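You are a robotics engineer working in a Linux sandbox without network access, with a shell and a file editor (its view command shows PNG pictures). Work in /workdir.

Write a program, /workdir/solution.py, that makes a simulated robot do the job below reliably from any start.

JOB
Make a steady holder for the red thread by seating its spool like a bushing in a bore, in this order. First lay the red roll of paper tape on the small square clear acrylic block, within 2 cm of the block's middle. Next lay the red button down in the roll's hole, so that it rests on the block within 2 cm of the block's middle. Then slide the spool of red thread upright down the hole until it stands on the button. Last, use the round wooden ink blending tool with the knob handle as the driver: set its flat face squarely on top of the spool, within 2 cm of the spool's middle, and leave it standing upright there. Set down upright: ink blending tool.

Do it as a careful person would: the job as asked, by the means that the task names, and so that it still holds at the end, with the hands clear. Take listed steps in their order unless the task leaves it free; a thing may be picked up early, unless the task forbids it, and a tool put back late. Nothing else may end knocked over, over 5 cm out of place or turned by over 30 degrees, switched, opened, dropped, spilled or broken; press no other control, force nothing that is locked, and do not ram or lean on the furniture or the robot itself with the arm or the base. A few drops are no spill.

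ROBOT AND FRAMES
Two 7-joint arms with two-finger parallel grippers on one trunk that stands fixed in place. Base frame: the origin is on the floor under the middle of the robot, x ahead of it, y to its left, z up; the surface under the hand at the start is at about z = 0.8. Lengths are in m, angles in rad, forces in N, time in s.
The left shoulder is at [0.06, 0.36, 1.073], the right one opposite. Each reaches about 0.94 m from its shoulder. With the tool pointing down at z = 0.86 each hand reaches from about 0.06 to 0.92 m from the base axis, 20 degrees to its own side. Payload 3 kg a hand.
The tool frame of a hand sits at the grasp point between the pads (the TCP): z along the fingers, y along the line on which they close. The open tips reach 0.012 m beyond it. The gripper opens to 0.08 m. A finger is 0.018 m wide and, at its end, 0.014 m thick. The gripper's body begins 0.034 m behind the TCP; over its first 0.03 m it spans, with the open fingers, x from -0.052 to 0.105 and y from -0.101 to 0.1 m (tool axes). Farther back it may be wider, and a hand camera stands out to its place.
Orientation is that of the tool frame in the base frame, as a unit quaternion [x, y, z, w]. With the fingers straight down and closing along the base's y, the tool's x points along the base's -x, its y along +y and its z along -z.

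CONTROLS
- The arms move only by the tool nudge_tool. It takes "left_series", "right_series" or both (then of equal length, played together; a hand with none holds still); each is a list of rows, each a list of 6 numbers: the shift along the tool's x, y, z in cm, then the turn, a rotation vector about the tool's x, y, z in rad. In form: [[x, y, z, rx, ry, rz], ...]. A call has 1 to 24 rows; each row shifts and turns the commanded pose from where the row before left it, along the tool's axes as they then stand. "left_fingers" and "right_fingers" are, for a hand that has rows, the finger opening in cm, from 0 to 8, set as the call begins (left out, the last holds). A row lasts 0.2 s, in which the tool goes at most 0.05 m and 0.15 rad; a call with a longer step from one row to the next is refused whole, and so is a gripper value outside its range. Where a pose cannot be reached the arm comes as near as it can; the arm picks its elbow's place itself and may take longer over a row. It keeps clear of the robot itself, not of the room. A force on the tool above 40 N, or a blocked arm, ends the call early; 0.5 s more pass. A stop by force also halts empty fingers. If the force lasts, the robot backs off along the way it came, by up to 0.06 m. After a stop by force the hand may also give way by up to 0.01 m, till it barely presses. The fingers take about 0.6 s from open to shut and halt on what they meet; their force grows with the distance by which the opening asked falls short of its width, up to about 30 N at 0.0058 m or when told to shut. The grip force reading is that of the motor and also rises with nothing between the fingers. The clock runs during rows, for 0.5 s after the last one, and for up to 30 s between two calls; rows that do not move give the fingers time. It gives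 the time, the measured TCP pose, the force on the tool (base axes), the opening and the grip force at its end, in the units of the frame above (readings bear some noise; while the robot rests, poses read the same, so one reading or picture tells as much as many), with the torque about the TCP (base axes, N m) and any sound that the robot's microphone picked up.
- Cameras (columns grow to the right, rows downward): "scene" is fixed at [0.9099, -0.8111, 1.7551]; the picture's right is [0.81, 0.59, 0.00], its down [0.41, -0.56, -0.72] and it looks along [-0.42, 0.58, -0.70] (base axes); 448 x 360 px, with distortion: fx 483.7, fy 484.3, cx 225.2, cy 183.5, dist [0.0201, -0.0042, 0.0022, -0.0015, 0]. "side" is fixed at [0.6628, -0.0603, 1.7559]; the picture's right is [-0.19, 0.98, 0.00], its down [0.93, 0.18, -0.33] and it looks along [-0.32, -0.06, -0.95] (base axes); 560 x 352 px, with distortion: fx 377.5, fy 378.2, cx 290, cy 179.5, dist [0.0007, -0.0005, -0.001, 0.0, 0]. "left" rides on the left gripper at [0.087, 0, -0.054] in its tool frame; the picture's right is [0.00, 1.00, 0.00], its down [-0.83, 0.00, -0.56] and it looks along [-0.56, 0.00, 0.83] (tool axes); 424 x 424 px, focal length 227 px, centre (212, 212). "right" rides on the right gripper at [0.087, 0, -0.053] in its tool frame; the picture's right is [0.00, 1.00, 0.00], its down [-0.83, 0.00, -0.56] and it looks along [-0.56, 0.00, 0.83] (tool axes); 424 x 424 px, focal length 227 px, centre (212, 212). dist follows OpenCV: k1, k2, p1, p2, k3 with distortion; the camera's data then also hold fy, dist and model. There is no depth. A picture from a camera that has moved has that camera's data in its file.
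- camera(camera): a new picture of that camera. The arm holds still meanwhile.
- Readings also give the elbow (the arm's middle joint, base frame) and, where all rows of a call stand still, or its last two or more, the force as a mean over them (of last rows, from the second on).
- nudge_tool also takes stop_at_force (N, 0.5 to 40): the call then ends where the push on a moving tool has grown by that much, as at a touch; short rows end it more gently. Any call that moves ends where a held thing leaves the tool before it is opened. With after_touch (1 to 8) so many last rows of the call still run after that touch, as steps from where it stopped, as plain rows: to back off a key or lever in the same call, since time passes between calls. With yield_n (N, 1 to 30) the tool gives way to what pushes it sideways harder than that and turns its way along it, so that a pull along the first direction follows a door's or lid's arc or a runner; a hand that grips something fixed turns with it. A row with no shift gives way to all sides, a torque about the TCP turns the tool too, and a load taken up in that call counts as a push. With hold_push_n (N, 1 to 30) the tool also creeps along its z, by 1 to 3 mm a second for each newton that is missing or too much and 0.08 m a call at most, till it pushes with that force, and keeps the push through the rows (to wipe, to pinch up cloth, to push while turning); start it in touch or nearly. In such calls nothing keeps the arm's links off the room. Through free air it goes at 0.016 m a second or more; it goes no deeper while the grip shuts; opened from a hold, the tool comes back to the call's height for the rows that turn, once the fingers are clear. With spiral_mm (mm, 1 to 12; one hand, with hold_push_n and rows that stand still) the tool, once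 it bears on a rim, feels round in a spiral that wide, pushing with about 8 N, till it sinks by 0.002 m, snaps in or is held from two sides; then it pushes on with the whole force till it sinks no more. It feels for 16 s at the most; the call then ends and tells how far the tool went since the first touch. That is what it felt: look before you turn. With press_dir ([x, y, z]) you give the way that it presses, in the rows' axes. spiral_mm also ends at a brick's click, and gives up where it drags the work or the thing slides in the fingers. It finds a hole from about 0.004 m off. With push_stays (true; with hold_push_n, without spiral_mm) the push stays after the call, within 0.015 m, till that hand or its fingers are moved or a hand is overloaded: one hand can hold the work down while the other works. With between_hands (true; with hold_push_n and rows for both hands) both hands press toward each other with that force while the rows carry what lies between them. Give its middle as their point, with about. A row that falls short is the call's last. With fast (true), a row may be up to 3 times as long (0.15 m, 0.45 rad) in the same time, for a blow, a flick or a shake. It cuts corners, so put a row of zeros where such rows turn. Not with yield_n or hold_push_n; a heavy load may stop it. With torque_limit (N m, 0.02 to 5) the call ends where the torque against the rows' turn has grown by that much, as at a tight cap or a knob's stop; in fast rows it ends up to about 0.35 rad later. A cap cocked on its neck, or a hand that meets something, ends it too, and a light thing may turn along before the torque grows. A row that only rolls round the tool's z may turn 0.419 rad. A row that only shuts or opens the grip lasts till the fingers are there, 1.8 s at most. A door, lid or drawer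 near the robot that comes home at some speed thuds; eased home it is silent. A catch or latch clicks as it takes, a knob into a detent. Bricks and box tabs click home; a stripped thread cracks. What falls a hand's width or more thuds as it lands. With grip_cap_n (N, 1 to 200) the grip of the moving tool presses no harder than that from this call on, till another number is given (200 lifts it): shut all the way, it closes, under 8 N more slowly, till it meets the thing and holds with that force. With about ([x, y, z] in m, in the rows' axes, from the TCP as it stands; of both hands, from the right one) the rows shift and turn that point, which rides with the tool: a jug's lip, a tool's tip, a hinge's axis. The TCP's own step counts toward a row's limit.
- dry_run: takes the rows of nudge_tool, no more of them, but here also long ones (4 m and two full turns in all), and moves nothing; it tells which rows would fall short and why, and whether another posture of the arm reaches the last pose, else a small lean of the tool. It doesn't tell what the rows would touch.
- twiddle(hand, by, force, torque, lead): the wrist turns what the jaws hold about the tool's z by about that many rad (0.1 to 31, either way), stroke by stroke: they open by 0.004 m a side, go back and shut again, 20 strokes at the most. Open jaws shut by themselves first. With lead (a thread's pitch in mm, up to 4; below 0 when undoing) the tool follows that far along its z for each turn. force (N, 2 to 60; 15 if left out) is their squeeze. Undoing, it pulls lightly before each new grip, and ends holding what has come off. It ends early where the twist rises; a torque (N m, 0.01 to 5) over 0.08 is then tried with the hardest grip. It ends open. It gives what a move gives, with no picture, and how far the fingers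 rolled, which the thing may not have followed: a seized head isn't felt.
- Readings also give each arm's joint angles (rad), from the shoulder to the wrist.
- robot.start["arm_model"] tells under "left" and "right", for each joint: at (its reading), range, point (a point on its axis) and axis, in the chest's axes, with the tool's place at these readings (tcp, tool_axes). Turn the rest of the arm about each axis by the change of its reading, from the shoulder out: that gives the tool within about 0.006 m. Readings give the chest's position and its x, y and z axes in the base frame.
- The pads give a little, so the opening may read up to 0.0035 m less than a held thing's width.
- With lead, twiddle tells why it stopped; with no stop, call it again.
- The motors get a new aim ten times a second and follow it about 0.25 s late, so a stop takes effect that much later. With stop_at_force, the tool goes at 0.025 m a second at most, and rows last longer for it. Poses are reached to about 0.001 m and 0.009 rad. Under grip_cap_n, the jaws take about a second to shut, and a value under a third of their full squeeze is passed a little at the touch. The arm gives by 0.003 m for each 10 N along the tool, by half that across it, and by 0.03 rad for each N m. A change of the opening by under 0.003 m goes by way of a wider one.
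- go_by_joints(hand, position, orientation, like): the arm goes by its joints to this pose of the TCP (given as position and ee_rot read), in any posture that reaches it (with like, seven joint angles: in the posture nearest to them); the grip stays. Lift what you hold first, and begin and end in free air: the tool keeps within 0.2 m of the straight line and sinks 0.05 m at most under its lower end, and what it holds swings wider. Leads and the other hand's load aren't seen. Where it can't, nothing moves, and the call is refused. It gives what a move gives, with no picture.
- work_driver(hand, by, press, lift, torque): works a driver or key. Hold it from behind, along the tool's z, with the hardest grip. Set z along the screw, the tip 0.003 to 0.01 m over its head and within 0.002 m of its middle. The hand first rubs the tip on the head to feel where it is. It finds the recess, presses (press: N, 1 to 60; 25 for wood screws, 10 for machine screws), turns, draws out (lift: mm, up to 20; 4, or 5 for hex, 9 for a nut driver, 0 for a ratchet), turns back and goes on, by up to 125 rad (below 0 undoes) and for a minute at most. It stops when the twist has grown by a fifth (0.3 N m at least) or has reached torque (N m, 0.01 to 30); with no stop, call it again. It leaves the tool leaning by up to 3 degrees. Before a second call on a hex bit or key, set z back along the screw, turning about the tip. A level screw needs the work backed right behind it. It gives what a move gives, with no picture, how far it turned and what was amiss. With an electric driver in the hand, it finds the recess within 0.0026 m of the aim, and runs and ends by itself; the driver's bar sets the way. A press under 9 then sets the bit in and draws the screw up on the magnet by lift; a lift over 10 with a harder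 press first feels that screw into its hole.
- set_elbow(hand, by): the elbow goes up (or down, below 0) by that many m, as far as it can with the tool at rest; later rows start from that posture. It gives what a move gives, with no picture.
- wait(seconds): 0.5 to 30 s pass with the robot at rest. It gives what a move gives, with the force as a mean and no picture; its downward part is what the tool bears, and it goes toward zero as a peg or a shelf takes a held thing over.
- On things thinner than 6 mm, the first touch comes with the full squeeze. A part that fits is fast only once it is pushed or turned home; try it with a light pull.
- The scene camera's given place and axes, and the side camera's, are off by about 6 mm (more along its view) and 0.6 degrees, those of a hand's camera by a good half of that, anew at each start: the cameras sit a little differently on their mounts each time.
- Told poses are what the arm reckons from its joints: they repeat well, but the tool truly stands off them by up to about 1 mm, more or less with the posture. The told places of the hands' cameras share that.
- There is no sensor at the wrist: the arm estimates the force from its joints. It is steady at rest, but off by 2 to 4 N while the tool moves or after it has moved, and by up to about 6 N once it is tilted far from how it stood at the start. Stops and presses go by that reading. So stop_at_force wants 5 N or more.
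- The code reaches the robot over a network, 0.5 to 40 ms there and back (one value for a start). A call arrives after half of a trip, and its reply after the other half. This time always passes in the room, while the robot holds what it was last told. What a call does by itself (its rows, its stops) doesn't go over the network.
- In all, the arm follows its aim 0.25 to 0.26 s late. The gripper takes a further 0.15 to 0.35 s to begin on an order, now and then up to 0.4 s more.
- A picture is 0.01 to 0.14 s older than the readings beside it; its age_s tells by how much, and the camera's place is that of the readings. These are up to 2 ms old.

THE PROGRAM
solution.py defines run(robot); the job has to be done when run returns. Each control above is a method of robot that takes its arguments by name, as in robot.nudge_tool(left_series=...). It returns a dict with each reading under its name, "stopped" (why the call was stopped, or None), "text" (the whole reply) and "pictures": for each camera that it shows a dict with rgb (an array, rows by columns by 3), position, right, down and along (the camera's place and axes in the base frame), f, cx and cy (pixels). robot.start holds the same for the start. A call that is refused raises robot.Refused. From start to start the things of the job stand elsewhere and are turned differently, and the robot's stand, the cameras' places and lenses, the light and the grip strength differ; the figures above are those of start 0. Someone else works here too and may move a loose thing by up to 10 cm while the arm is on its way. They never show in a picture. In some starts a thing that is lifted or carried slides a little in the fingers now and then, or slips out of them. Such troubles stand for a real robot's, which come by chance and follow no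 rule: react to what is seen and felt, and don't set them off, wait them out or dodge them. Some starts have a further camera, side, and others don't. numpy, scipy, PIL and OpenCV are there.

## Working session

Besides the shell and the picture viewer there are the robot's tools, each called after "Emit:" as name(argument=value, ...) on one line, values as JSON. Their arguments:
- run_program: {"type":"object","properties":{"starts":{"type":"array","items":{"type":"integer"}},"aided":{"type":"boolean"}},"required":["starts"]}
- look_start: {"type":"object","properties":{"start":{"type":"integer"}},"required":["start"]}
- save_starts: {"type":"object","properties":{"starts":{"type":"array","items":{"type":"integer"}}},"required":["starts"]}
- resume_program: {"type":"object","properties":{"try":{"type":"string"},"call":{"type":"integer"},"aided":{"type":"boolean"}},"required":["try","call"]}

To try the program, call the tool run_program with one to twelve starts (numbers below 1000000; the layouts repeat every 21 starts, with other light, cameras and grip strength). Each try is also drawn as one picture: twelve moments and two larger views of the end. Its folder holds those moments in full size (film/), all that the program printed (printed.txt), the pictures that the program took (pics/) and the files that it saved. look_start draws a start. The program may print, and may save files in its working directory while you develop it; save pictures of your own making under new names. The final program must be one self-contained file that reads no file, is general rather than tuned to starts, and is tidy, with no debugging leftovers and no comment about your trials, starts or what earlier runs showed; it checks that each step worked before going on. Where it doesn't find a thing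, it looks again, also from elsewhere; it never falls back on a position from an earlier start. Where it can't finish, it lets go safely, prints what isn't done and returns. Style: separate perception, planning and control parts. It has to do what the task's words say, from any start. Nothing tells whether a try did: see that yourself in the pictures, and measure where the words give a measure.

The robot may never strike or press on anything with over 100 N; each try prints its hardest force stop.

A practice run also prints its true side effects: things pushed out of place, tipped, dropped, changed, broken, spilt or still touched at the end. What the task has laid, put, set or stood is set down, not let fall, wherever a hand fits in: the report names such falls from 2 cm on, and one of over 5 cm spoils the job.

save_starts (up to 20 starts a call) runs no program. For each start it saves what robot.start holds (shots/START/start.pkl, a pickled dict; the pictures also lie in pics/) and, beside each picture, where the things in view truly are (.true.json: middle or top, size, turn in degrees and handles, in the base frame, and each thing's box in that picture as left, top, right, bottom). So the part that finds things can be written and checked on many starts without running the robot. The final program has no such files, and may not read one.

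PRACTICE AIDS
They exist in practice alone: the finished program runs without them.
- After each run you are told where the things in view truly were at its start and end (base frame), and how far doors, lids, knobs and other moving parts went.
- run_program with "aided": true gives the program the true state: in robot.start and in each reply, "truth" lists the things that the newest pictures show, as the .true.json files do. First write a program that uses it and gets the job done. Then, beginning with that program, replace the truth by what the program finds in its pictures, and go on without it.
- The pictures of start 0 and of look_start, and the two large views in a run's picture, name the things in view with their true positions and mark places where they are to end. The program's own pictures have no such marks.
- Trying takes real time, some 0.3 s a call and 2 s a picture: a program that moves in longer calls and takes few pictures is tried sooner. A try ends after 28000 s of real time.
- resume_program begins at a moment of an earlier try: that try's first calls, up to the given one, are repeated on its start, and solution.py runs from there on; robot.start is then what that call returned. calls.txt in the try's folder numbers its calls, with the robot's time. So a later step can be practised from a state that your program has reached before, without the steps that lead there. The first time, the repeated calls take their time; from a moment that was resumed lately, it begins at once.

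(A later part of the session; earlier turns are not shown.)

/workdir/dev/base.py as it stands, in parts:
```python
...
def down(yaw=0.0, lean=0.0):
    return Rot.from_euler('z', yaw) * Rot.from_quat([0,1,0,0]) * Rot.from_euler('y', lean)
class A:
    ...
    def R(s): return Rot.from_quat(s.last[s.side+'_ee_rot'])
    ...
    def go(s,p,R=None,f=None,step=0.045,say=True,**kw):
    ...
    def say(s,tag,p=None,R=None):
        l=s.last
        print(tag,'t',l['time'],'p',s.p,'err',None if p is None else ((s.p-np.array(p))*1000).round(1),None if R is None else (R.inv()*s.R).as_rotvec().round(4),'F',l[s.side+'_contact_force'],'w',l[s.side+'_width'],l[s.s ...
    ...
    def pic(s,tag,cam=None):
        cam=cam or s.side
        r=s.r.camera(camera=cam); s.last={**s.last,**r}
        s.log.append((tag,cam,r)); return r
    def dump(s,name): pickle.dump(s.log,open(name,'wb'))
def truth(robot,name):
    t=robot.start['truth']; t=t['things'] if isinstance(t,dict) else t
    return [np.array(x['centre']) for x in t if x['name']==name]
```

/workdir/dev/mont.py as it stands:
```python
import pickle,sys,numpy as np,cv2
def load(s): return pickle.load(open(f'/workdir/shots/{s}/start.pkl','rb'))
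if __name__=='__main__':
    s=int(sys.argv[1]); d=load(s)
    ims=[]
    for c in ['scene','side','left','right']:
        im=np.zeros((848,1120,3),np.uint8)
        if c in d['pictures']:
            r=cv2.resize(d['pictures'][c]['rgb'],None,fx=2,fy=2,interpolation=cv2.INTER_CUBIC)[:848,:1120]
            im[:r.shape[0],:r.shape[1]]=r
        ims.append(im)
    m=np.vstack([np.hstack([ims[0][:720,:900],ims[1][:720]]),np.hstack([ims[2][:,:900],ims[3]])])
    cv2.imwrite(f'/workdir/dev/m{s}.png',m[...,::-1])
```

```bash
cd /workdir; ls -R runs/003_start0 | head -60; cut -c1-420 runs/003_start0/printed.txt; cat runs/003_start0/calls.txt | cut -c1-200 | head -40
```

```text
runs/003_start0:
L.pkl
R.pkl
calls.txt
film
film.png
pics
printed.txt
solution.py

runs/003_start0/film:
00_0s.png
01_7s.png
02_7s.png
03_13s.png
04_13s.png
05_20s.png
06_20s.png
07_27s.png
08_27s.png
09_30s.png
10_30s.png
11_30s.png

runs/003_start0/pics:
000_left.json
000_left.png
000_right.json
000_right.png
000_scene.json
000_scene.png
000_side.json
000_side.png
002_right.json
002_right.png
004_right.json
004_right.png
006_right.json
006_right.png
011_right.json
011_right.png
015_right.json
015_right.png
017_right.json
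017_right.png
019_right.json
019_right.png
021_right.json
021_right.png
027_left.json
027_left.png
030_left.json
030_left.png
032_left.json
032_left.png
034_left.json
034_left.png
035_scene.json
035_scene.png
<class 'list'> [{'name': 'red paper tape roll', 'centre': [0.353, -0.225, 0.807], 'size': [0.042, 0.04, 0.015], 'yaw': -166.0, 'tilt': 0, 'foot_top_z': [0.8, 0.815]}, {'name': 'small acrylic block', 'centre': [0.662, -0.058, 0.809], 'size': [0.048, 0.048, 0.01], 'yaw': -75.0, 'tilt': 0, 'foot_top_z': [0.804, 0.814]}, {'name': 'button', 'centre': [0.532, -0.38, 0.802], 'size': [0.022, 0.021, 0.004], 'yaw': 92.0, 
go t 1.8 p [ 0.3529 -0.2251  0.9197] err [-0.1 -0.1 -0.3] [ 0.002 -0.002  0.002] F [0.5, 1.7, 1.4] w 0.08 0.0 stop None pics []
time: 1.8
left_position: [0.6302, 0.2028, 1.0499]
left_ee_rot: [0.0, 1.0, 0.0, 0.0]
left_contact_force: [-0.5, 0.4, -0.5]
left_ft_torque: [-0.1, 0.11, -0.05]
left_width: 0.08
left_finger_force: 0.1
left_joint angles: [0.19, 0.148, 0.082, 1.934, -0.014, 1.059, 0.278]
left_elbow: [0.1848, 0.3291, 1.3732]
right_position: [0.3529, -0.2251, 0.9197]
right_ee_rot: [0.001, 1.0, -0.001, 0.001]
right_contact_force: [0.5, 1.7, 1.4]
right_ft_torque: [-0.08, -0.06, 0.08]
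right_width: 0.08
right_finger_force: 0.0
right_joint angles: [0.211, -0.426, 0.269, 2.948, 0.187, 0.613, 0.305]
right_elbow: [-0.002, -0.3509, 1.3939]
right joints allow a turn about the tool's z of: [2.443, -4.887]
chest position: [0.0001, -0.0001, 1.0731]
chest axes: [[1.0, -0.0001, 0.0], [0.0001, 1.0, 0.0], [0.0, 0.0, 1.0]]
dict_keys(['stopped', 'text', 'time', 'left_position', 'left_ee_rot', 'left_contact_force', 'left_ft_torque', 'left_width', 'left_finger_force', 'left_joint angles', 'left_elbow', 'right_position', 'right_ee_rot', 'right_contact_force', 'right_ft_torque', 'right_width', 'right_finger_force', 'right_joint angles', 'right_elbow', "right joints allow a turn about the tool's z of", 'chest position', 'chest axes', 'truth'
taken
dict_keys(['stopped', 'text', 'taken', 'truth', 'pictures'])
go t 2.7 p [ 0.353  -0.2246  0.8509] err [0.  0.4 0.9] [0. 0. 0.] F [0.7, -0.1, 2.2] w 0.08 0.1 stop None pics []
go t 5.0 p [ 0.3535 -0.2246  0.8498] err [ 0.5  0.4 -0.2] [-0.0017 -0.0011 -0.0054] F [0.3, 0.7, 1.2] w 0.08 0.1 stop None pics []
go t 7.3 p [ 0.3531 -0.225   0.9003] err [0.1 0.  0.3] [ 0.    -0.002  0.006] F [-0.5, 1.3, 0.8] w 0.08 0.1 stop None pics []
go t 9.0 p [ 0.5321 -0.38    0.8998] err [ 0.1  0.  -0.2] [-0.002  0.002 -0.002] F [0.2, 1.5, 0.6] w 0.08 0.1 stop None pics []
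go t 9.9 p [ 0.5321 -0.3798  0.8489] err [ 0.1  0.2 -1.1] [-0.002  0.004 -0.002] F [-0.8, 2.4, 2.0] w 0.08 0.1 stop None pics []
go t 11.0 p [ 0.5311 -0.3794  0.9504] err [-0.9  0.6  0.4] [ 0.    -0.006 -0.004] F [1.0, 1.2, -0.2] w 0.08 0.0 stop None pics []
go t 13.1 p [ 0.6639 -0.0576  0.9488] err [ 1.9  0.4 -1.2] [0.008 0.006 0.004] F [0.4, 0.8, 0.4] w 0.08 0.1 stop None pics []
go t 14.0 p [ 0.6625 -0.0582  0.87  ] err [ 0.5 -0.2  0. ] [ 0.    -0.006  0.004] F [1.3, 1.0, 2.0] w 0.08 0.0 stop None pics []
grip t 16.0 p [ 0.6623 -0.0586  0.8696] err None None F [1.5, 1.2, 1.5] w 0.0 23.3 stop None pics []
grip t 17.7 p [ 0.6623 -0.0586  0.8696] err None None F [1.4, 1.1, 1.6] w 0.03 0.1 stop None pics []
grip t 19.8 p [ 0.6623 -0.0586  0.8696] err None None F [1.2, 1.1, 1.4] w 0.08 0.1 stop None pics []
{'stopped': None, 'text': 'right hand would fall short: row 1 (row 1: the arm is stretched; short by 0.152 m and 0.0 rad; no clear posture reaches the last pose from here)', 'right hand would fall short': 'row 1 (row 1: the arm is stretched; short by 0.152 m and 0.0 rad; no clear posture reaches the last pose from here)', 'truth': [{'name': 'red paper tape roll', 'centre': [0.353, -0.225, 0.807], 'size': [0.042, 0.04
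go t 22.1 p [ 0.5    -0.3492  1.05  ] err [0.  0.8 0. ] [-0.006 -0.006 -0.002] F [1.0, 3.3, 1.0] w 0.08 0.0 stop None pics []
go t 23.6 p [0.4425 0.155  0.9502] err [-0.5  0.   0.2] [ 0.    -0.004  0.   ] F [0.5, 0.4, -1.8] w 0.08 0.1 stop None pics []
go t 26.5 p [0.4426 0.1552 0.9209] err [-0.4  0.2  0.9] [-0.0042  0.0014 -0.0036] F [-0.9, -0.6, -0.5] w 0.08 0.0 stop None pics []
go t 29.5 p [0.3658 0.1371 0.92  ] err [-0.2  0.1  0. ] [-0.002  0.     0.006] F [0.7, -0.1, -0.2] w 0.08 0.0 stop None pics []
go t 30.3 p [0.3663 0.1364 0.8846] err [ 0.3 -0.6 -0.4] [ 0.002  0.002 -0.004] F [-0.5, 0.1, -0.5] w 0.08 0.1 stop None pics []
1 1.8 s nudge_tool
2 1.8 s camera
3 2.7 s nudge_tool
4 2.7 s camera
5 5.0 s nudge_tool
6 5.0 s camera
7 7.3 s nudge_tool
8 9.0 s nudge_tool
9 9.9 s nudge_tool
10 9.9 s camera
11 11.0 s nudge_tool
12 13.1 s nudge_tool
13 13.1 s camera
14 14.0 s nudge_tool
15 14.1 s camera
16 16.0 s nudge_tool
17 16.0 s camera
18 17.7 s nudge_tool
19 17.7 s camera
20 19.8 s nudge_tool
21 19.8 s dry_run
22 22.1 s nudge_tool
23 23.6 s nudge_tool
24 23.6 s camera
25 26.5 s nudge_tool
26 26.5 s camera
27 29.5 s nudge_tool
28 29.5 s camera
29 30.3 s nudge_tool
30 30.3 s camera
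31 30.3 s camera
```

```bash
cd /workdir; cat > dev/tile.py <<'E'
import sys,numpy as np,cv2,os
def tile(ims,labels=None,n=4,scale=1.0):
    out=[]
    H=max(i.shape[0] for i in ims); W=max(i.shape[1] for i in ims)
    for k,i in enumerate(ims):
        c=np.zeros((H,W,3),np.uint8); c[:i.shape[0],:i.shape[1]]=i
        if scale!=1: c=cv2.resize(c,None,fx=scale,fy=scale,interpolation=cv2.INTER_CUBIC if scale>1 else cv2.INTER_AREA)
        if labels: cv2.putText(c,str(labels[k]),(4,16),0,0.5,(0,0,0),3); cv2.putText(c,str(labels[k]),(4,16),0,0.5,(0,255,255),1)
        out.append(c)
    n=min(n,len(out))
    while len(out)%n: out.append(out[0]*0)
    return np.vstack([np.hstack(out[i:i+n]) for i in range(0,len(out),n)])
if __name__=='__main__':
    o,n,sc=sys.argv[1],int(sys.argv[2]),float(sys.argv[3]); fs=sys.argv[4:]
    cv2.imwrite(o,tile([cv2.imread(f) for f in fs],[os.path.basename(f) for f in fs],n,sc))
E
P=runs/003_start0/pics; python3 dev/tile.py dev/a.png 3 1.5 $P/0{02,04,11,15,17,19}_right.png;  python3 dev/tile.py dev/b.png 3 1.5 $P/021_right.png $P/0{27,30,32,34}_left.png $P/035_scene.png; cat $P/017_right.json
```

```text
{"position": [0.5753, -0.0568, 0.9231], "right": [0.0045, 1.0, 0.0017], "down": [0.8238, -0.0046, 0.5668], "along": [0.5668, -0.0011, -0.8238], "f": 227.1, "cx": 212.0, "cy": 212.0, "age_s": 0.137}
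```

View /workdir/dev/a.png

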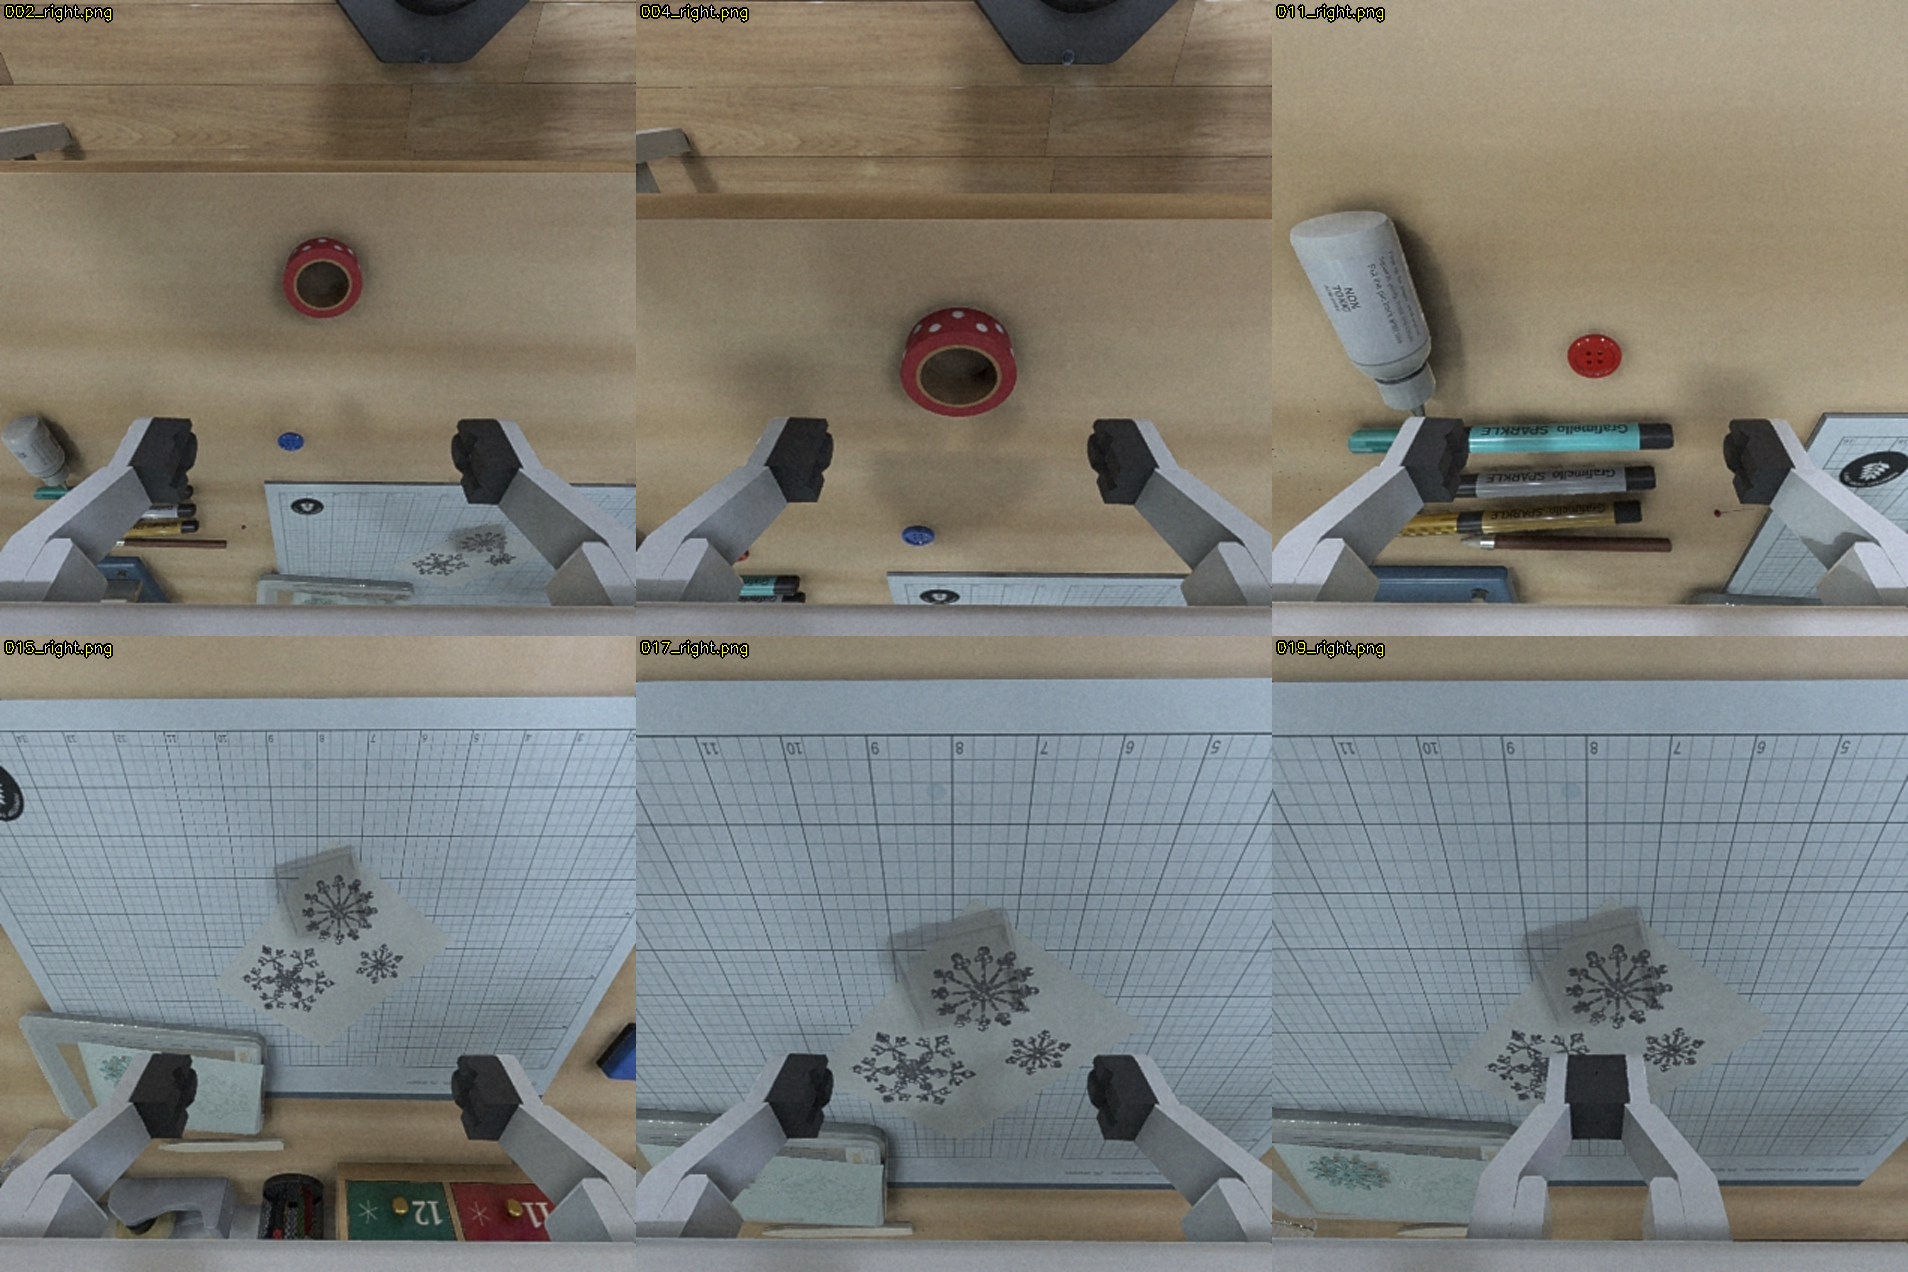

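View /workdir/dev/b.png

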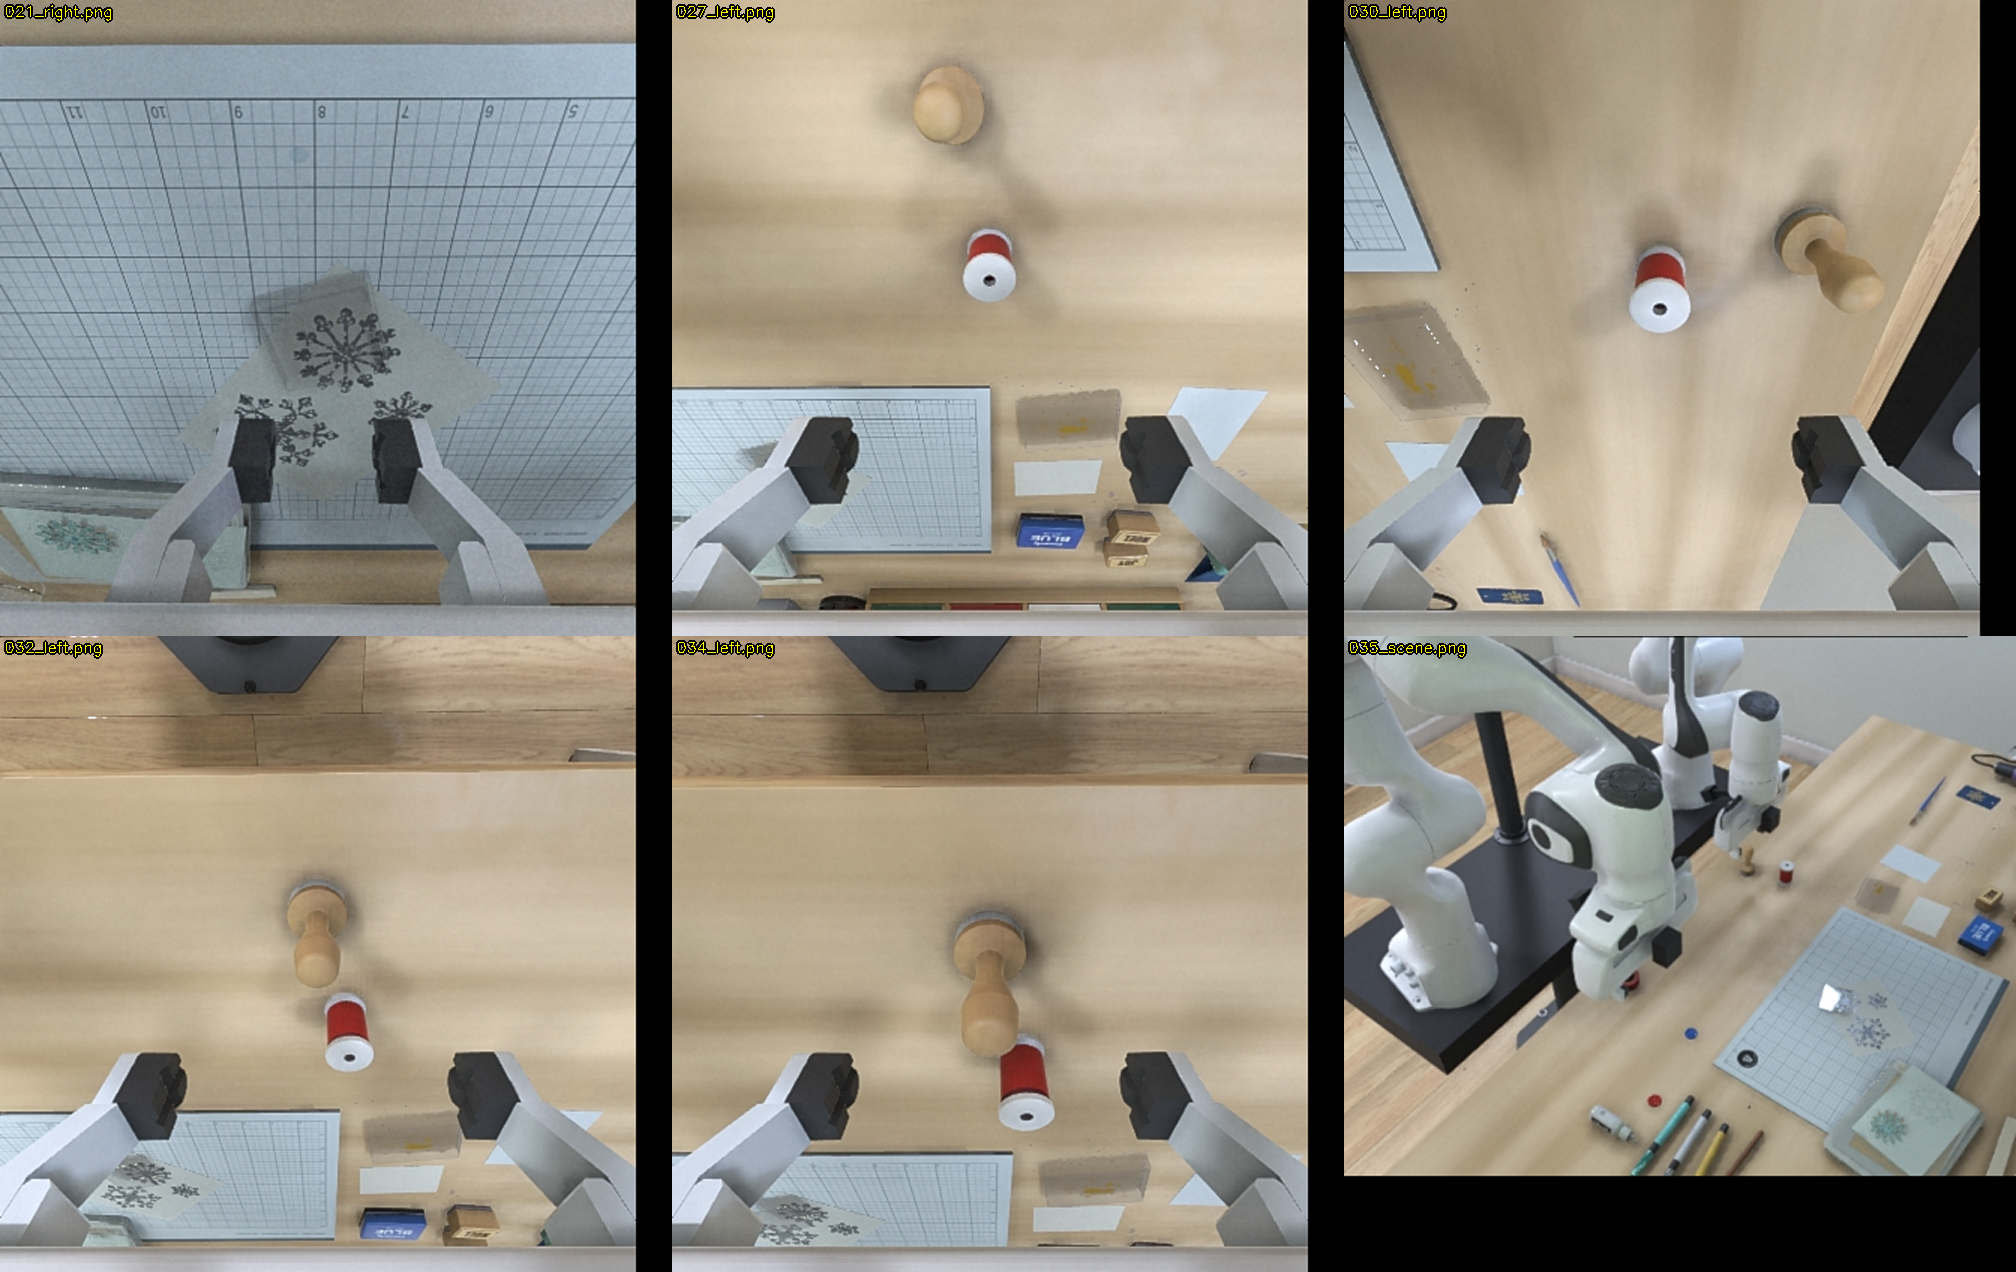

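```bash
cd /workdir; cat > dev/cam.py <<'E'
import numpy as np, cv2, json
def loadpic(path):
    c=json.load(open(path+'.json')); c={k:(np.array(v) if isinstance(v,list) else v) for k,v in c.items()}
    c['rgb']=cv2.imread(path+'.png')[...,::-1].copy(); return c
def proj(c,P):
    d=np.asarray(P)-c['position']; z=d@c['along']; x=d@c['right']/z; y=d@c['down']/z
    if 'dist' in c:
        k1,k2,p1,p2,k3=c['dist']; r2=x*x+y*y; g=1+k1*r2+k2*r2*r2+k3*r2**3
        x,y=x*g+2*p1*x*y+p2*(r2+2*x*x),y*g+p1*(r2+2*y*y)+2*p2*x*y
    return np.stack([c['f']*x+c['cx'],c.get('fy',c['f'])*y+c['cy']],-1)
def ortho(c,ctr,z,half,res):
    g=np.arange(-half,half,res)+res/2
    X,Y=np.meshgrid(ctr[0]+g,ctr[1]+g,indexing='ij')
    uv=proj(c,np.stack([X,Y,np.full_like(X,z)],-1)).astype(np.float32)-0.5
    return cv2.remap(c['rgb'],uv[...,0],uv[...,1],cv2.INTER_CUBIC)
E
cd dev; python3 - <<'E'
from cam import *
from tile import tile
P='../runs/003_start0/pics/'
ims=[]
def grid(o):
    o=o[...,::-1].copy()
    for k in range(0,o.shape[0],50): o[k,::4]=255;o[::4,k]=255
    return o
for f,c,z in [('002_right',(0.353,-0.225),0.815),('004_right',(0.353,-0.225),0.815),('006_right',(0.353,-0.225),0.815),('011_right',(0.532,-0.38),0.804),('030_left',(0.443,0.155),0.843),('027_left',(0.443,0.155),0.843)]:
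    ims.append(grid(ortho(loadpic(P+f),c,z,0.03,0.0001)))
cv2.imwrite('a.png',tile(ims,None,3))
E
```

```text
(no output)
```

View /workdir/dev/a.png

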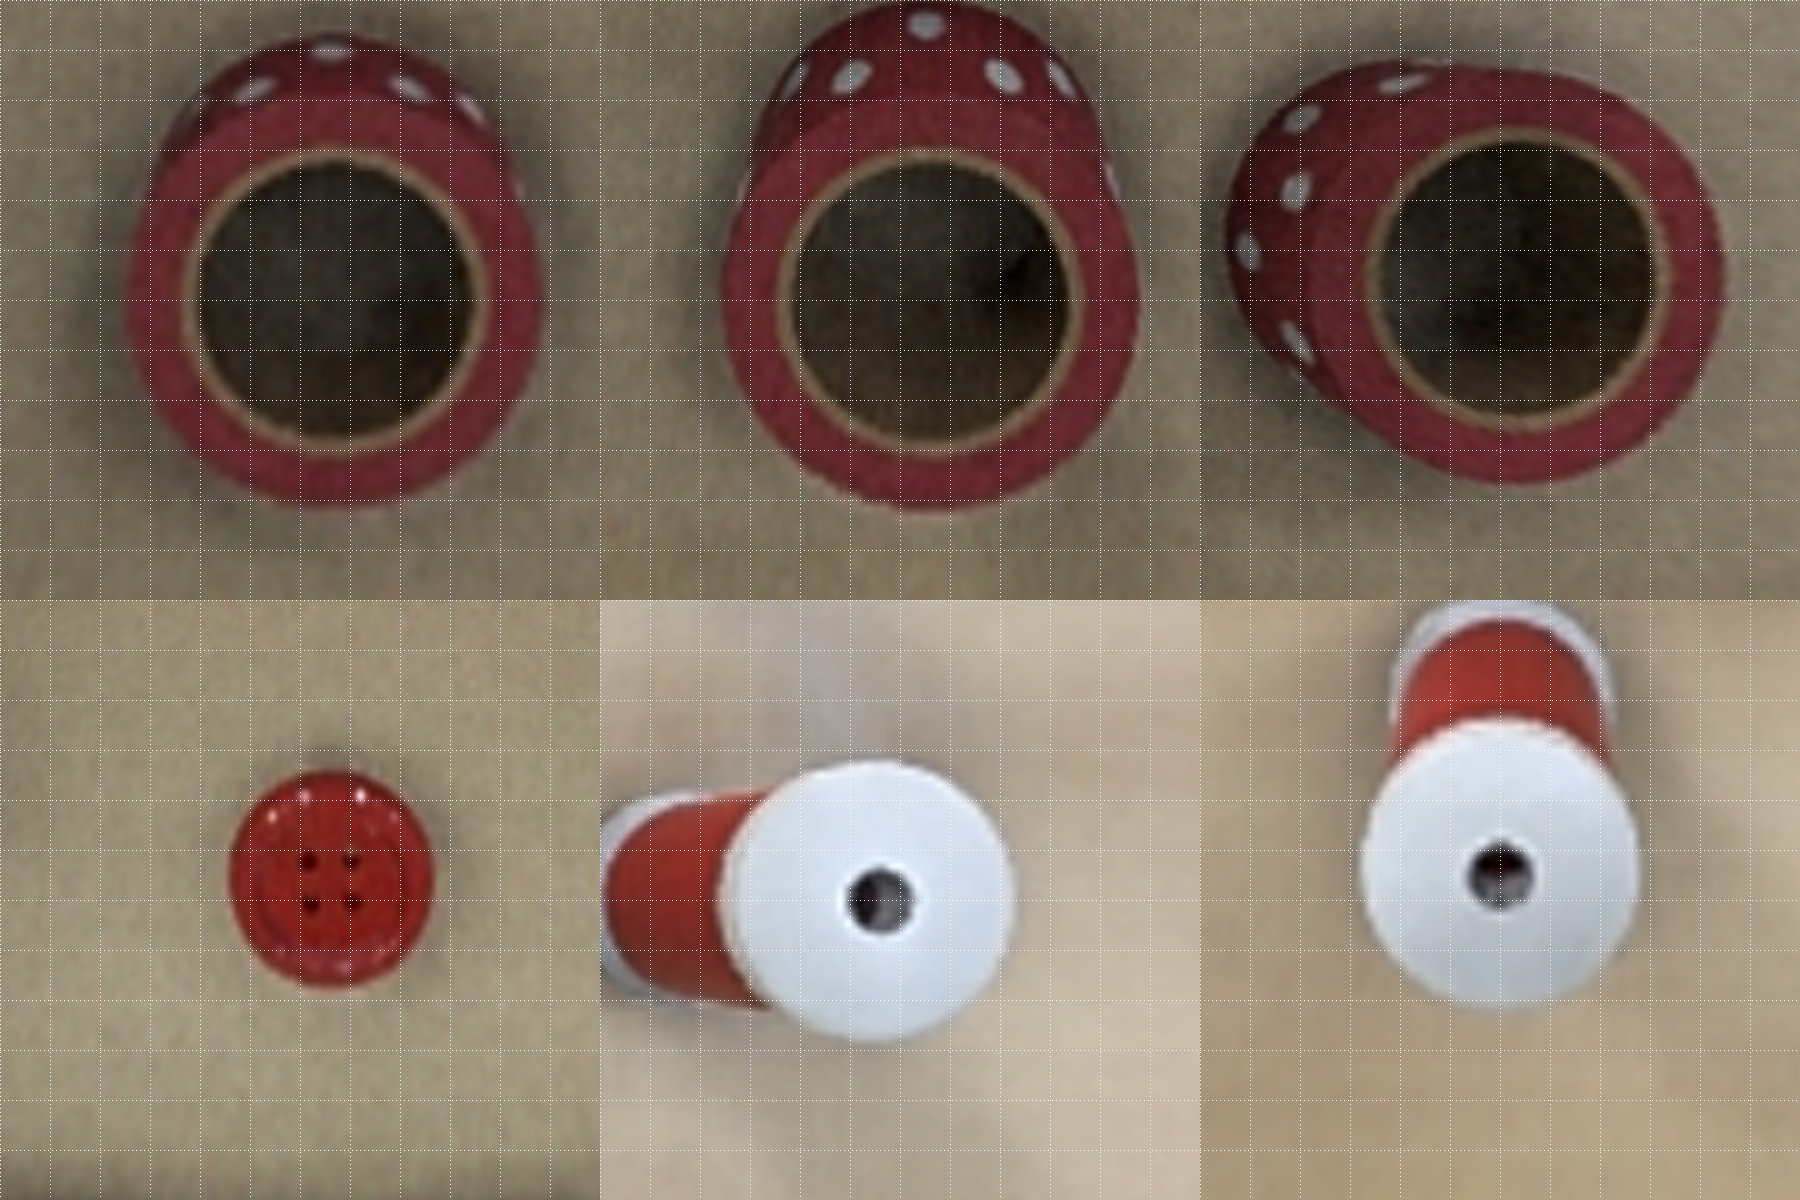

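```bash
cd /workdir/dev; python3 - <<'E'
from mont import load
import numpy as np, cv2
from tile import tile
from scipy.spatial.transform import Rotation as Rot
ims=[];lab=[]
for s in range(12):
    d=load(s)
    for h in ('left','right'):
        p=d['pictures'][h]; R=Rot.from_quat(d[h+'_ee_rot'])
        print(s,h,(R.inv().apply(p['position']-d[h+'_position'])*1000).round(1),R.inv().apply(p['along']).round(4),R.inv().apply(p['right']).round(4))
        im=p['rgb'][260:424,:,::-1].copy()
        im[18,::3]=(0,0,255); im[::3,125]=(0,0,255); im[::3,299]=(0,0,255); im[143,::3]=(0,0,255)
        ims.append(im); lab.append(f'{s}{h}')
cv2.imwrite('a.png',tile(ims,lab,4,1.15))
E
```

```text
0 left [ 86.9  -0.2 -53.2] [-5.619e-01 -3.000e-04  8.273e-01] [-0.0021  1.     -0.0011]
0 right [ 86.7   1.3 -53.6] [-5.621e-01 -6.000e-04  8.270e-01] [-2.e-03  1.e+00 -7.e-04]
1 left [ 86.4   0.3 -53.2] [-0.5617 -0.0009  0.8273] [0.    1.    0.001]
1 right [ 85.9  -1.2 -53.6] [-5.616e-01 -5.000e-04  8.274e-01] [4.e-04 1.e+00 9.e-04]
2 left [ 86.5   0.3 -53. ] [-5.619e-01  2.000e-04  8.271e-01] [-5.e-04  1.e+00 -5.e-04]
2 right [ 85.7  -0.2 -53.5] [-5.617e-01  3.000e-04  8.274e-01] [ 2.e-04  1.e+00 -3.e-04]
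3 left [ 86.8   0.1 -53.1] [-5.618e-01 -5.000e-04  8.272e-01] [0.0017 1.     0.0019]
3 right [ 87.1   0.4 -53.5] [-5.619e-01 -4.000e-04  8.273e-01] [0.0013 1.     0.0013]
4 left [ 86.5  -0.3 -52.9] [-5.625e-01 -7.000e-04  8.268e-01] [0.0015 1.     0.0018]
4 right [ 87.2  -1.2 -53.7] [-0.562  -0.0018  0.827 ] [6.0e-04 1.0e+00 2.7e-03]
5 left [ 86.6   0.1 -53. ] [-0.563   0.      0.8265] [2.e-04 1.e+00 2.e-04]
5 right [ 87.8   0.1 -53.7] [-0.5622  0.0014  0.8269] [ 1.4e-03  1.0e+00 -8.0e-04]
6 left [ 86.6  -0.2 -53.2] [-5.620e-01  1.000e-04  8.271e-01] [8.e-04 1.e+00 3.e-04]
6 right [ 86.9   1.1 -53.7] [-5.625e-01  5.000e-04  8.268e-01] [ 6.e-04  1.e+00 -2.e-04]
7 left [ 86.7   0.1 -53.4] [-5.626e-01  5.000e-04  8.268e-01] [ 4.e-04  1.e+00 -5.e-04]
7 right [ 86.8   0.9 -53.4] [-0.5623  0.002   0.827 ] [ 0.0017  1.     -0.0013]
8 left [ 86.7  -0.3 -53.1] [-5.614e-01 -2.000e-04  8.276e-01] [-5.e-04  1.e+00 -2.e-04]
8 right [ 85.8   0.9 -53.6] [-0.5612 -0.0017  0.8277] [-0.0014  1.      0.0011]
9 left [ 86.2  -0.2 -53. ] [-5.629e-01 -8.000e-04  8.266e-01] [-1.e-04  1.e+00  9.e-04]
9 right [ 86.9  -1.  -53.3] [-5.622e-01 -8.000e-04  8.271e-01] [-5.e-04  1.e+00  6.e-04]
10 left [ 86.4  -0.  -53.2] [-0.5622 -0.0028  0.827 ] [-0.0012  1.      0.0026]
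10 right [ 86.6  -1.2 -53.8] [-0.5623 -0.0027  0.827 ] [-8.0e-04  1.0e+00  2.9e-03]
11 left [ 86.6   0.1 -52.8] [-5.635e-01  3.000e-04  8.261e-01] [-2.e-04  1.e+00 -5.e-04]
11 right [ 85.2  -0.6 -53.7] [-0.5634  0.001   0.8262] [-1.0e-04  1.0e+00 -1.2e-03]
```

View /workdir/dev/a.png

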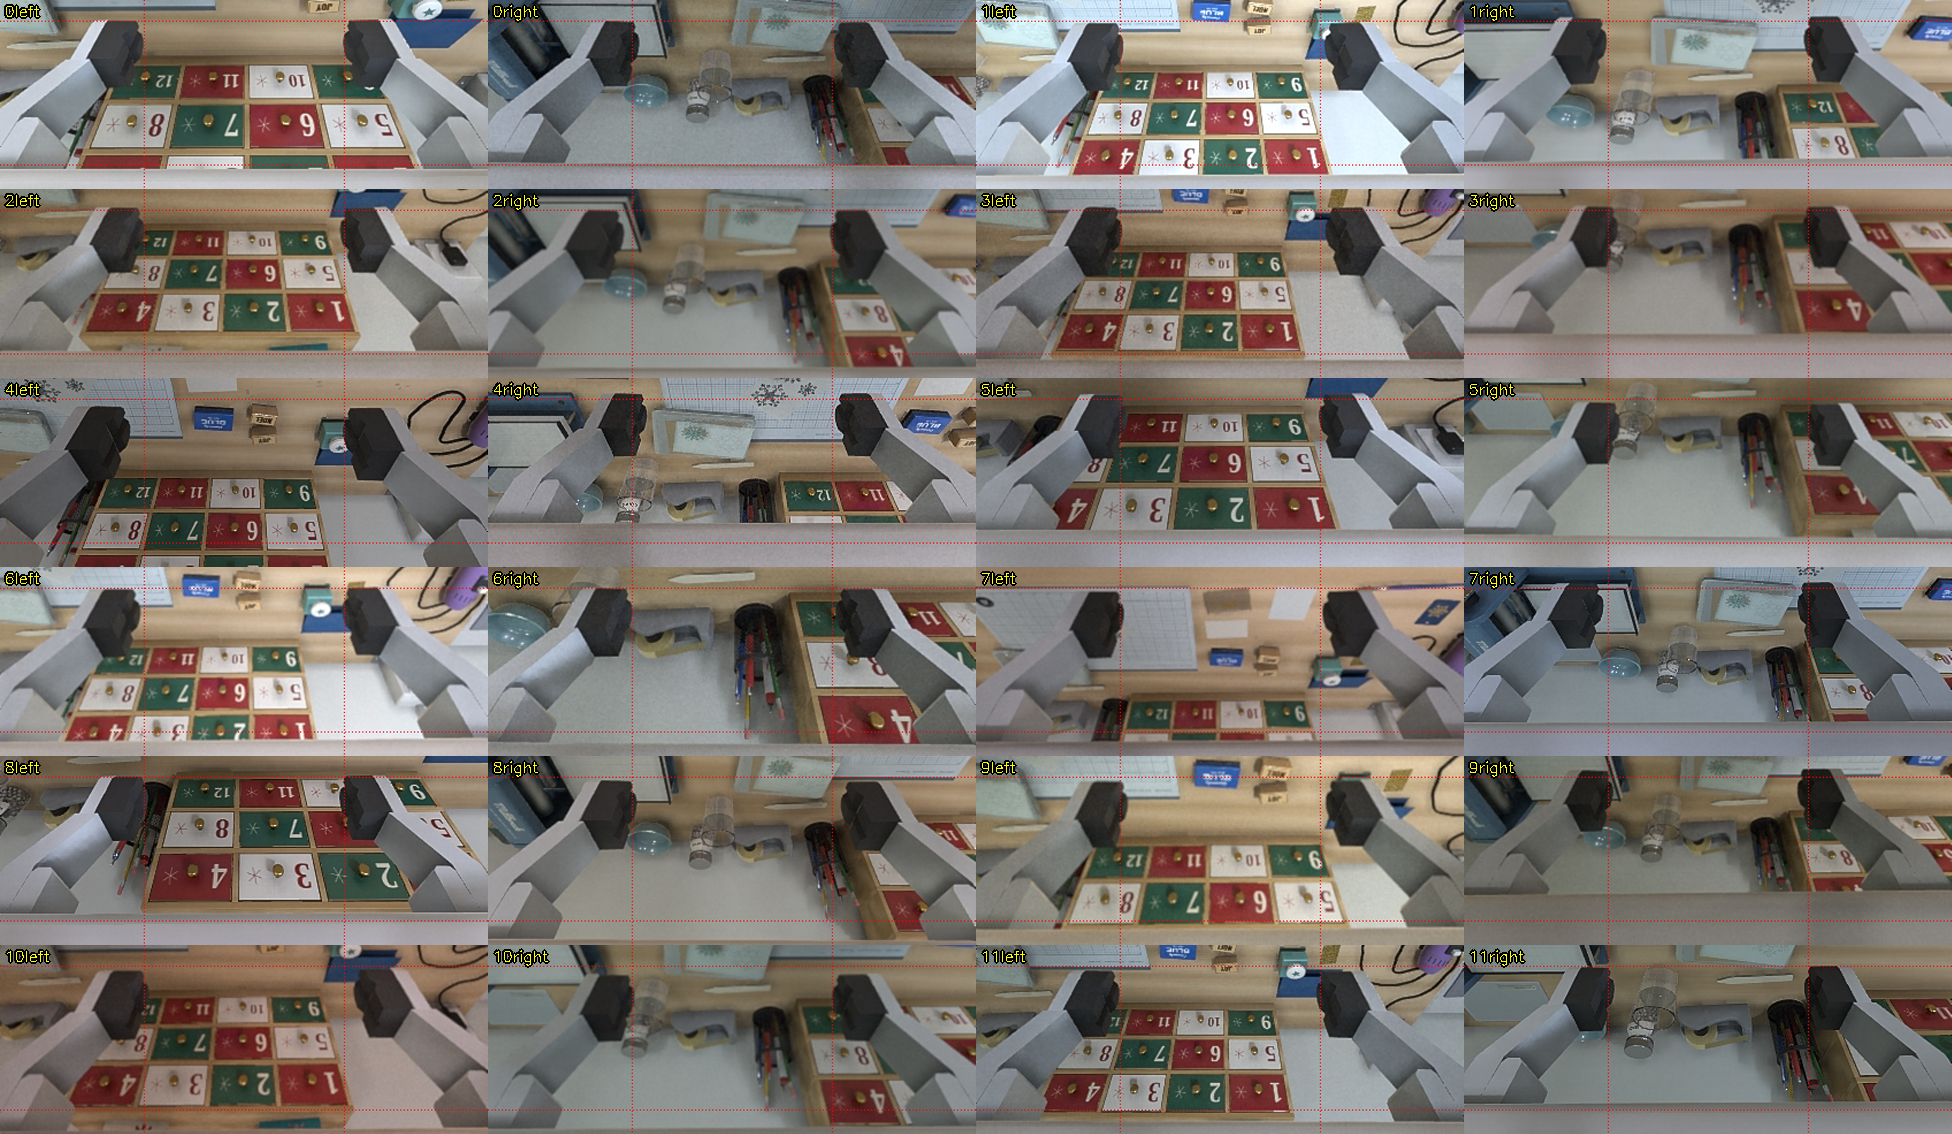

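```bash
cd /workdir; cat >> dev/base.py <<'E'
def _pic(s,tag,cam=None):
    cam=cam or s.side
    r=s.r.camera(camera=cam)
    s.log.append((tag,cam,r['pictures'][cam],{k:v for k,v in s.last.items() if k not in('pictures',)},r.get('truth'))); return r['pictures'][cam]
A.pic=_pic
E
cat > dev/e2.py <<'E'
def run(robot):
    R=A(robot,'right'); L=A(robot,'left')
    blk=truth(robot,'small acrylic block')[0]
    for H,back in ((R,[0.45,-0.4,1.05]),(L,[0.45,0.4,1.05])):
        other=L if H is R else R
        if H is R: L.go([0.45,0.4,1.05],down()); R.last=L.last
        else: L.last=R.last
        sg=1 if H is R else -1
        a=np.arctan2(blk[1]+sg*0.36,blk[0]-0.06)
        for k,(dx,dy,z,yaw,lean) in enumerate([(0,0,1.0,0,0),(0,0,0.93,0,0),(0,0,0.87,0,0),(0,0,0.87,0.8,0),(0,0,0.87,1.6,0),(0,0,0.87,-0.8,0),(0,0,0.87,-1.6,0),(-0.03,0,0.90,0,0.4),(0.03,0,0.90,0,-0.4),(-0.06,0.03,0.88,0,0)]):
            H.go([blk[0]+dx,blk[1]+dy,z],down(a+yaw,lean))
            p=H.pic(f'b{k}')
            print('   cam in tool',(H.R.inv().apply(p['position']-H.p)*1000).round(2),H.R.inv().apply(p['along']).round(4),H.R.inv().apply(p['right']).round(4), H.last[H.side+'_joint angles'])
            if k<3:
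                r=robot.wait(seconds=0.5); H.last=r; H.say('  wait'); p=H.pic(f'b{k}w')
                print('   cam in tool',(H.R.inv().apply(p['position']-H.p)*1000).round(2),H.R.inv().apply(p['along']).round(4),H.R.inv().apply(p['right']).round(4), H.last[H.side+'_joint angles'])
        for k in range(6):
            H.last=robot.nudge_tool(**{H.side+'_series':[[0.03,0,0,0,0,0]]}); H.say('  tiny')
        for k in range(3):
            H.last=robot.nudge_tool(**{H.side+'_series':[[0.0,0,0,0,0,0]]}); H.say('  zero')
        H.go(back,down())
    R.dump('R.pkl'); L.dump('L.pkl')
E
cat dev/base.py dev/e2.py > solution.py
```

```text
(no output)
```

Emit:
run_program(starts=[0], aided=true)

```text
start 0: the program ran to its end; ended at 67 s after 73 calls; force stops 0; side effects: none; picture: runs/004_start0/film.png
truly, at the start (base frame, m): red paper tape roll middle [0.353, -0.225, 0.807], turned -166.0 degrees; small acrylic block middle [0.662, -0.058, 0.809], turned -75.0 degrees; button middle [0.532, -0.38, 0.802], turned 92.0 degrees; thread spool middle [0.443, 0.155, 0.821], turned 37.0 degrees; ink blending tool middle [0.366, 0.137, 0.832], turned 111.0 degrees; large acrylic block middle [0.605, 0.225, 0.806], turned -82.0 degrees; cream note card middle [0.705, 0.225, 0.8], turned -87.0 degrees; white background card middle [0.62, 0.35, 0.8], turned -94.0 degrees; blue ink pad lid middle [0.805, 0.225, 0.812], turned -95.0 degrees; blue ink pad middle [0.805, 0.225, 0.807], turned -95.0 degrees; button middle [0.505, -0.25, 0.802], turned -90.0 degrees; noel stamp middle [0.785, 0.32, 0.813], turned -100.0 degrees; teal sparkle pen middle [0.577, -0.415, 0.806], turned 92.0 degrees; fine-tip glue bottle middle [0.505, -0.45, 0.812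], turned -90.0 degrees; glue nozzle middle [0.545, -0.45, 0.812], turned -90.0 degrees; silver sparkle pen middle [0.614, -0.418, 0.806], turned 95.0 degrees
truly, at the end (base frame, m): red paper tape roll middle [0.353, -0.225, 0.807], turned -166.0 degrees; small acrylic block middle [0.662, -0.058, 0.809], turned -75.0 degrees; button middle [0.532, -0.38, 0.802], turned 92.0 degrees; thread spool middle [0.443, 0.155, 0.821], turned 37.0 degrees; ink blending tool middle [0.366, 0.137, 0.832], turned 111.0 degrees; fine-tip glue bottle middle [0.505, -0.45, 0.812], turned -90.0 degrees; glue nozzle middle [0.545, -0.45, 0.812], turned -90.0 degrees; teal sparkle pen middle [0.577, -0.415, 0.806], turned 92.0 degrees; teal pen cap middle [0.579, -0.47, 0.806], turned 92.0 degrees; silver sparkle pen middle [0.614, -0.418, 0.806], turned 95.0 degrees; button middle [0.505, -0.25, 0.802], turned -90.0 degrees; white background card middle [0.62, 0.35, 0.8], turned -94.0 degrees; silver pen cap middle [0.619, -0.474, 0.806], turned 95.0 degrees; art brush middle [0.565, 0.57, 0.805], turned -88.0 degrees; gold sparkle pen middle [0.651, -0.422, 0.806], turned 98.0 degrees; gold pen cap middle [0.658, -0.477, 0.806], turned 98.0 degrees
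871 ] err [-0.2 -0.2  1. ] [0.0024 0.0059 0.0025] F [-0.7, 0.2, -0.6] w 0.08 0.1 stop None pics []
   cam in tool [ 8.652e+01 -7.000e-02 -5.289e+01] [-0.5618 -0.0011  0.8272] [-2.8e-03  1.0e+00 -6.0e-04] [0.363, 0.836, 0.332, 1.375, -0.298, 0.984, -0.651]
go t 51.4 p [ 0.6616 -0.0583  0.8695] err [-0.4 -0.3 -0.5] [-0.0027 -0.0036  0.0056] F [-0.1, 0.4, -0.6] w 0.08 0.0 stop None pics []
   cam in tool [ 8.629e+01 -6.000e-02 -5.321e+01] [-5.612e-01 -6.000e-04  8.277e-01] [-0.0012  1.     -0.    ] [0.264, 0.866, 0.468, 1.381, -0.419, 0.991, -1.395]
go t 54.3 p [ 0.6325 -0.0574  0.8992] err [ 0.5  0.6 -0.8] [ 0.0058  0.0019 -0.0113] F [-1.6, 1.2, -0.3] w 0.08 0.1 stop None pics []
   cam in tool [ 8.644e+01 -3.000e-02 -5.334e+01] [-5.621e-01 -1.000e-04  8.271e-01] [-0.0019  1.     -0.0012] [0.543, 1.075, 0.187, 0.787, -0.136, 1.689, 0.082]
go t 56.0 p [ 0.6915 -0.0591  0.9014] err [-0.5 -1.1  1.4] [ 0.0013 -0.0032  0.0047] F [-0.4, -0.6, -0.7] w 0.08 0.0 stop None pics []
   cam in tool [ 8.676e+01 -8.000e-02 -5.299e+01] [-0.5617 -0.0017  0.8274] [-0.0011  0.9999  0.0013] [0.424, 0.691, 0.176, 1.658, -0.211, 0.403, 0.105]
go t 57.3 p [ 0.6025 -0.0275  0.8799] err [ 0.5  0.5 -0.1] [ 0.0026 -0.005   0.0024] F [0.0, -0.8, -1.2] w 0.08 0.0 stop None pics []
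   cam in tool [ 86.7   -0.11 -53.14] [-5.614e-01  4.000e-04  8.276e-01] [-0.0019  1.     -0.0018] [0.433, 0.593, 0.211, 1.747, -0.161, 0.812, 0.108]
  tiny t 58.0 p [ 0.6025 -0.0276  0.8798] err None None F [0.0, -0.4, -1.2] w 0.08 0.1 stop None pics []
  tiny t 58.7 p [ 0.6026 -0.0276  0.8799] err None None F [-0.2, -0.6, -1.2] w 0.08 0.1 stop None pics []
  tiny t 59.4 p [ 0.6022 -0.027   0.8798] err None None F [-0.6, -0.5, -0.4] w 0.08 0.1 stop None pics []
  tiny t 60.1 p [ 0.602  -0.0271  0.8797] err None None F [-1.1, -0.5, -0.3] w 0.08 0.0 stop None pics []
  tiny t 60.8 p [ 0.6017 -0.0264  0.8797] err None None F [-0.5, -0.4, -0.4] w 0.08 0.1 stop None pics []
  tiny t 61.5 p [ 0.6015 -0.0265  0.8795] err None None F [-0.6, -0.4, -0.7] w 0.08 0.2 stop None pics []
  zero t 62.2 p [ 0.6016 -0.0265  0.8795] err None None F [-0.6, -0.5, -1.0] w 0.08 0.2 stop None pics []
  zero t 62.9 p [ 0.6015 -0.0265  0.8795] err None None F [-0.9, -0.6, -1.3] w 0.08 0.1 stop None pics []
  zero t 63.6 p [ 0.6015 -0.0265  0.8795] err None None F [-1.0, -0.5, -1.3] w 0.08 0.2 stop None pics []
go t 67.1 p [0.4507 0.4    1.0488] err [ 0.7  0.  -1.2] [0.    0.    0.002] F [-1.2, -0.4, -0.9] w 0.08 0.0 stop None pics []
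```

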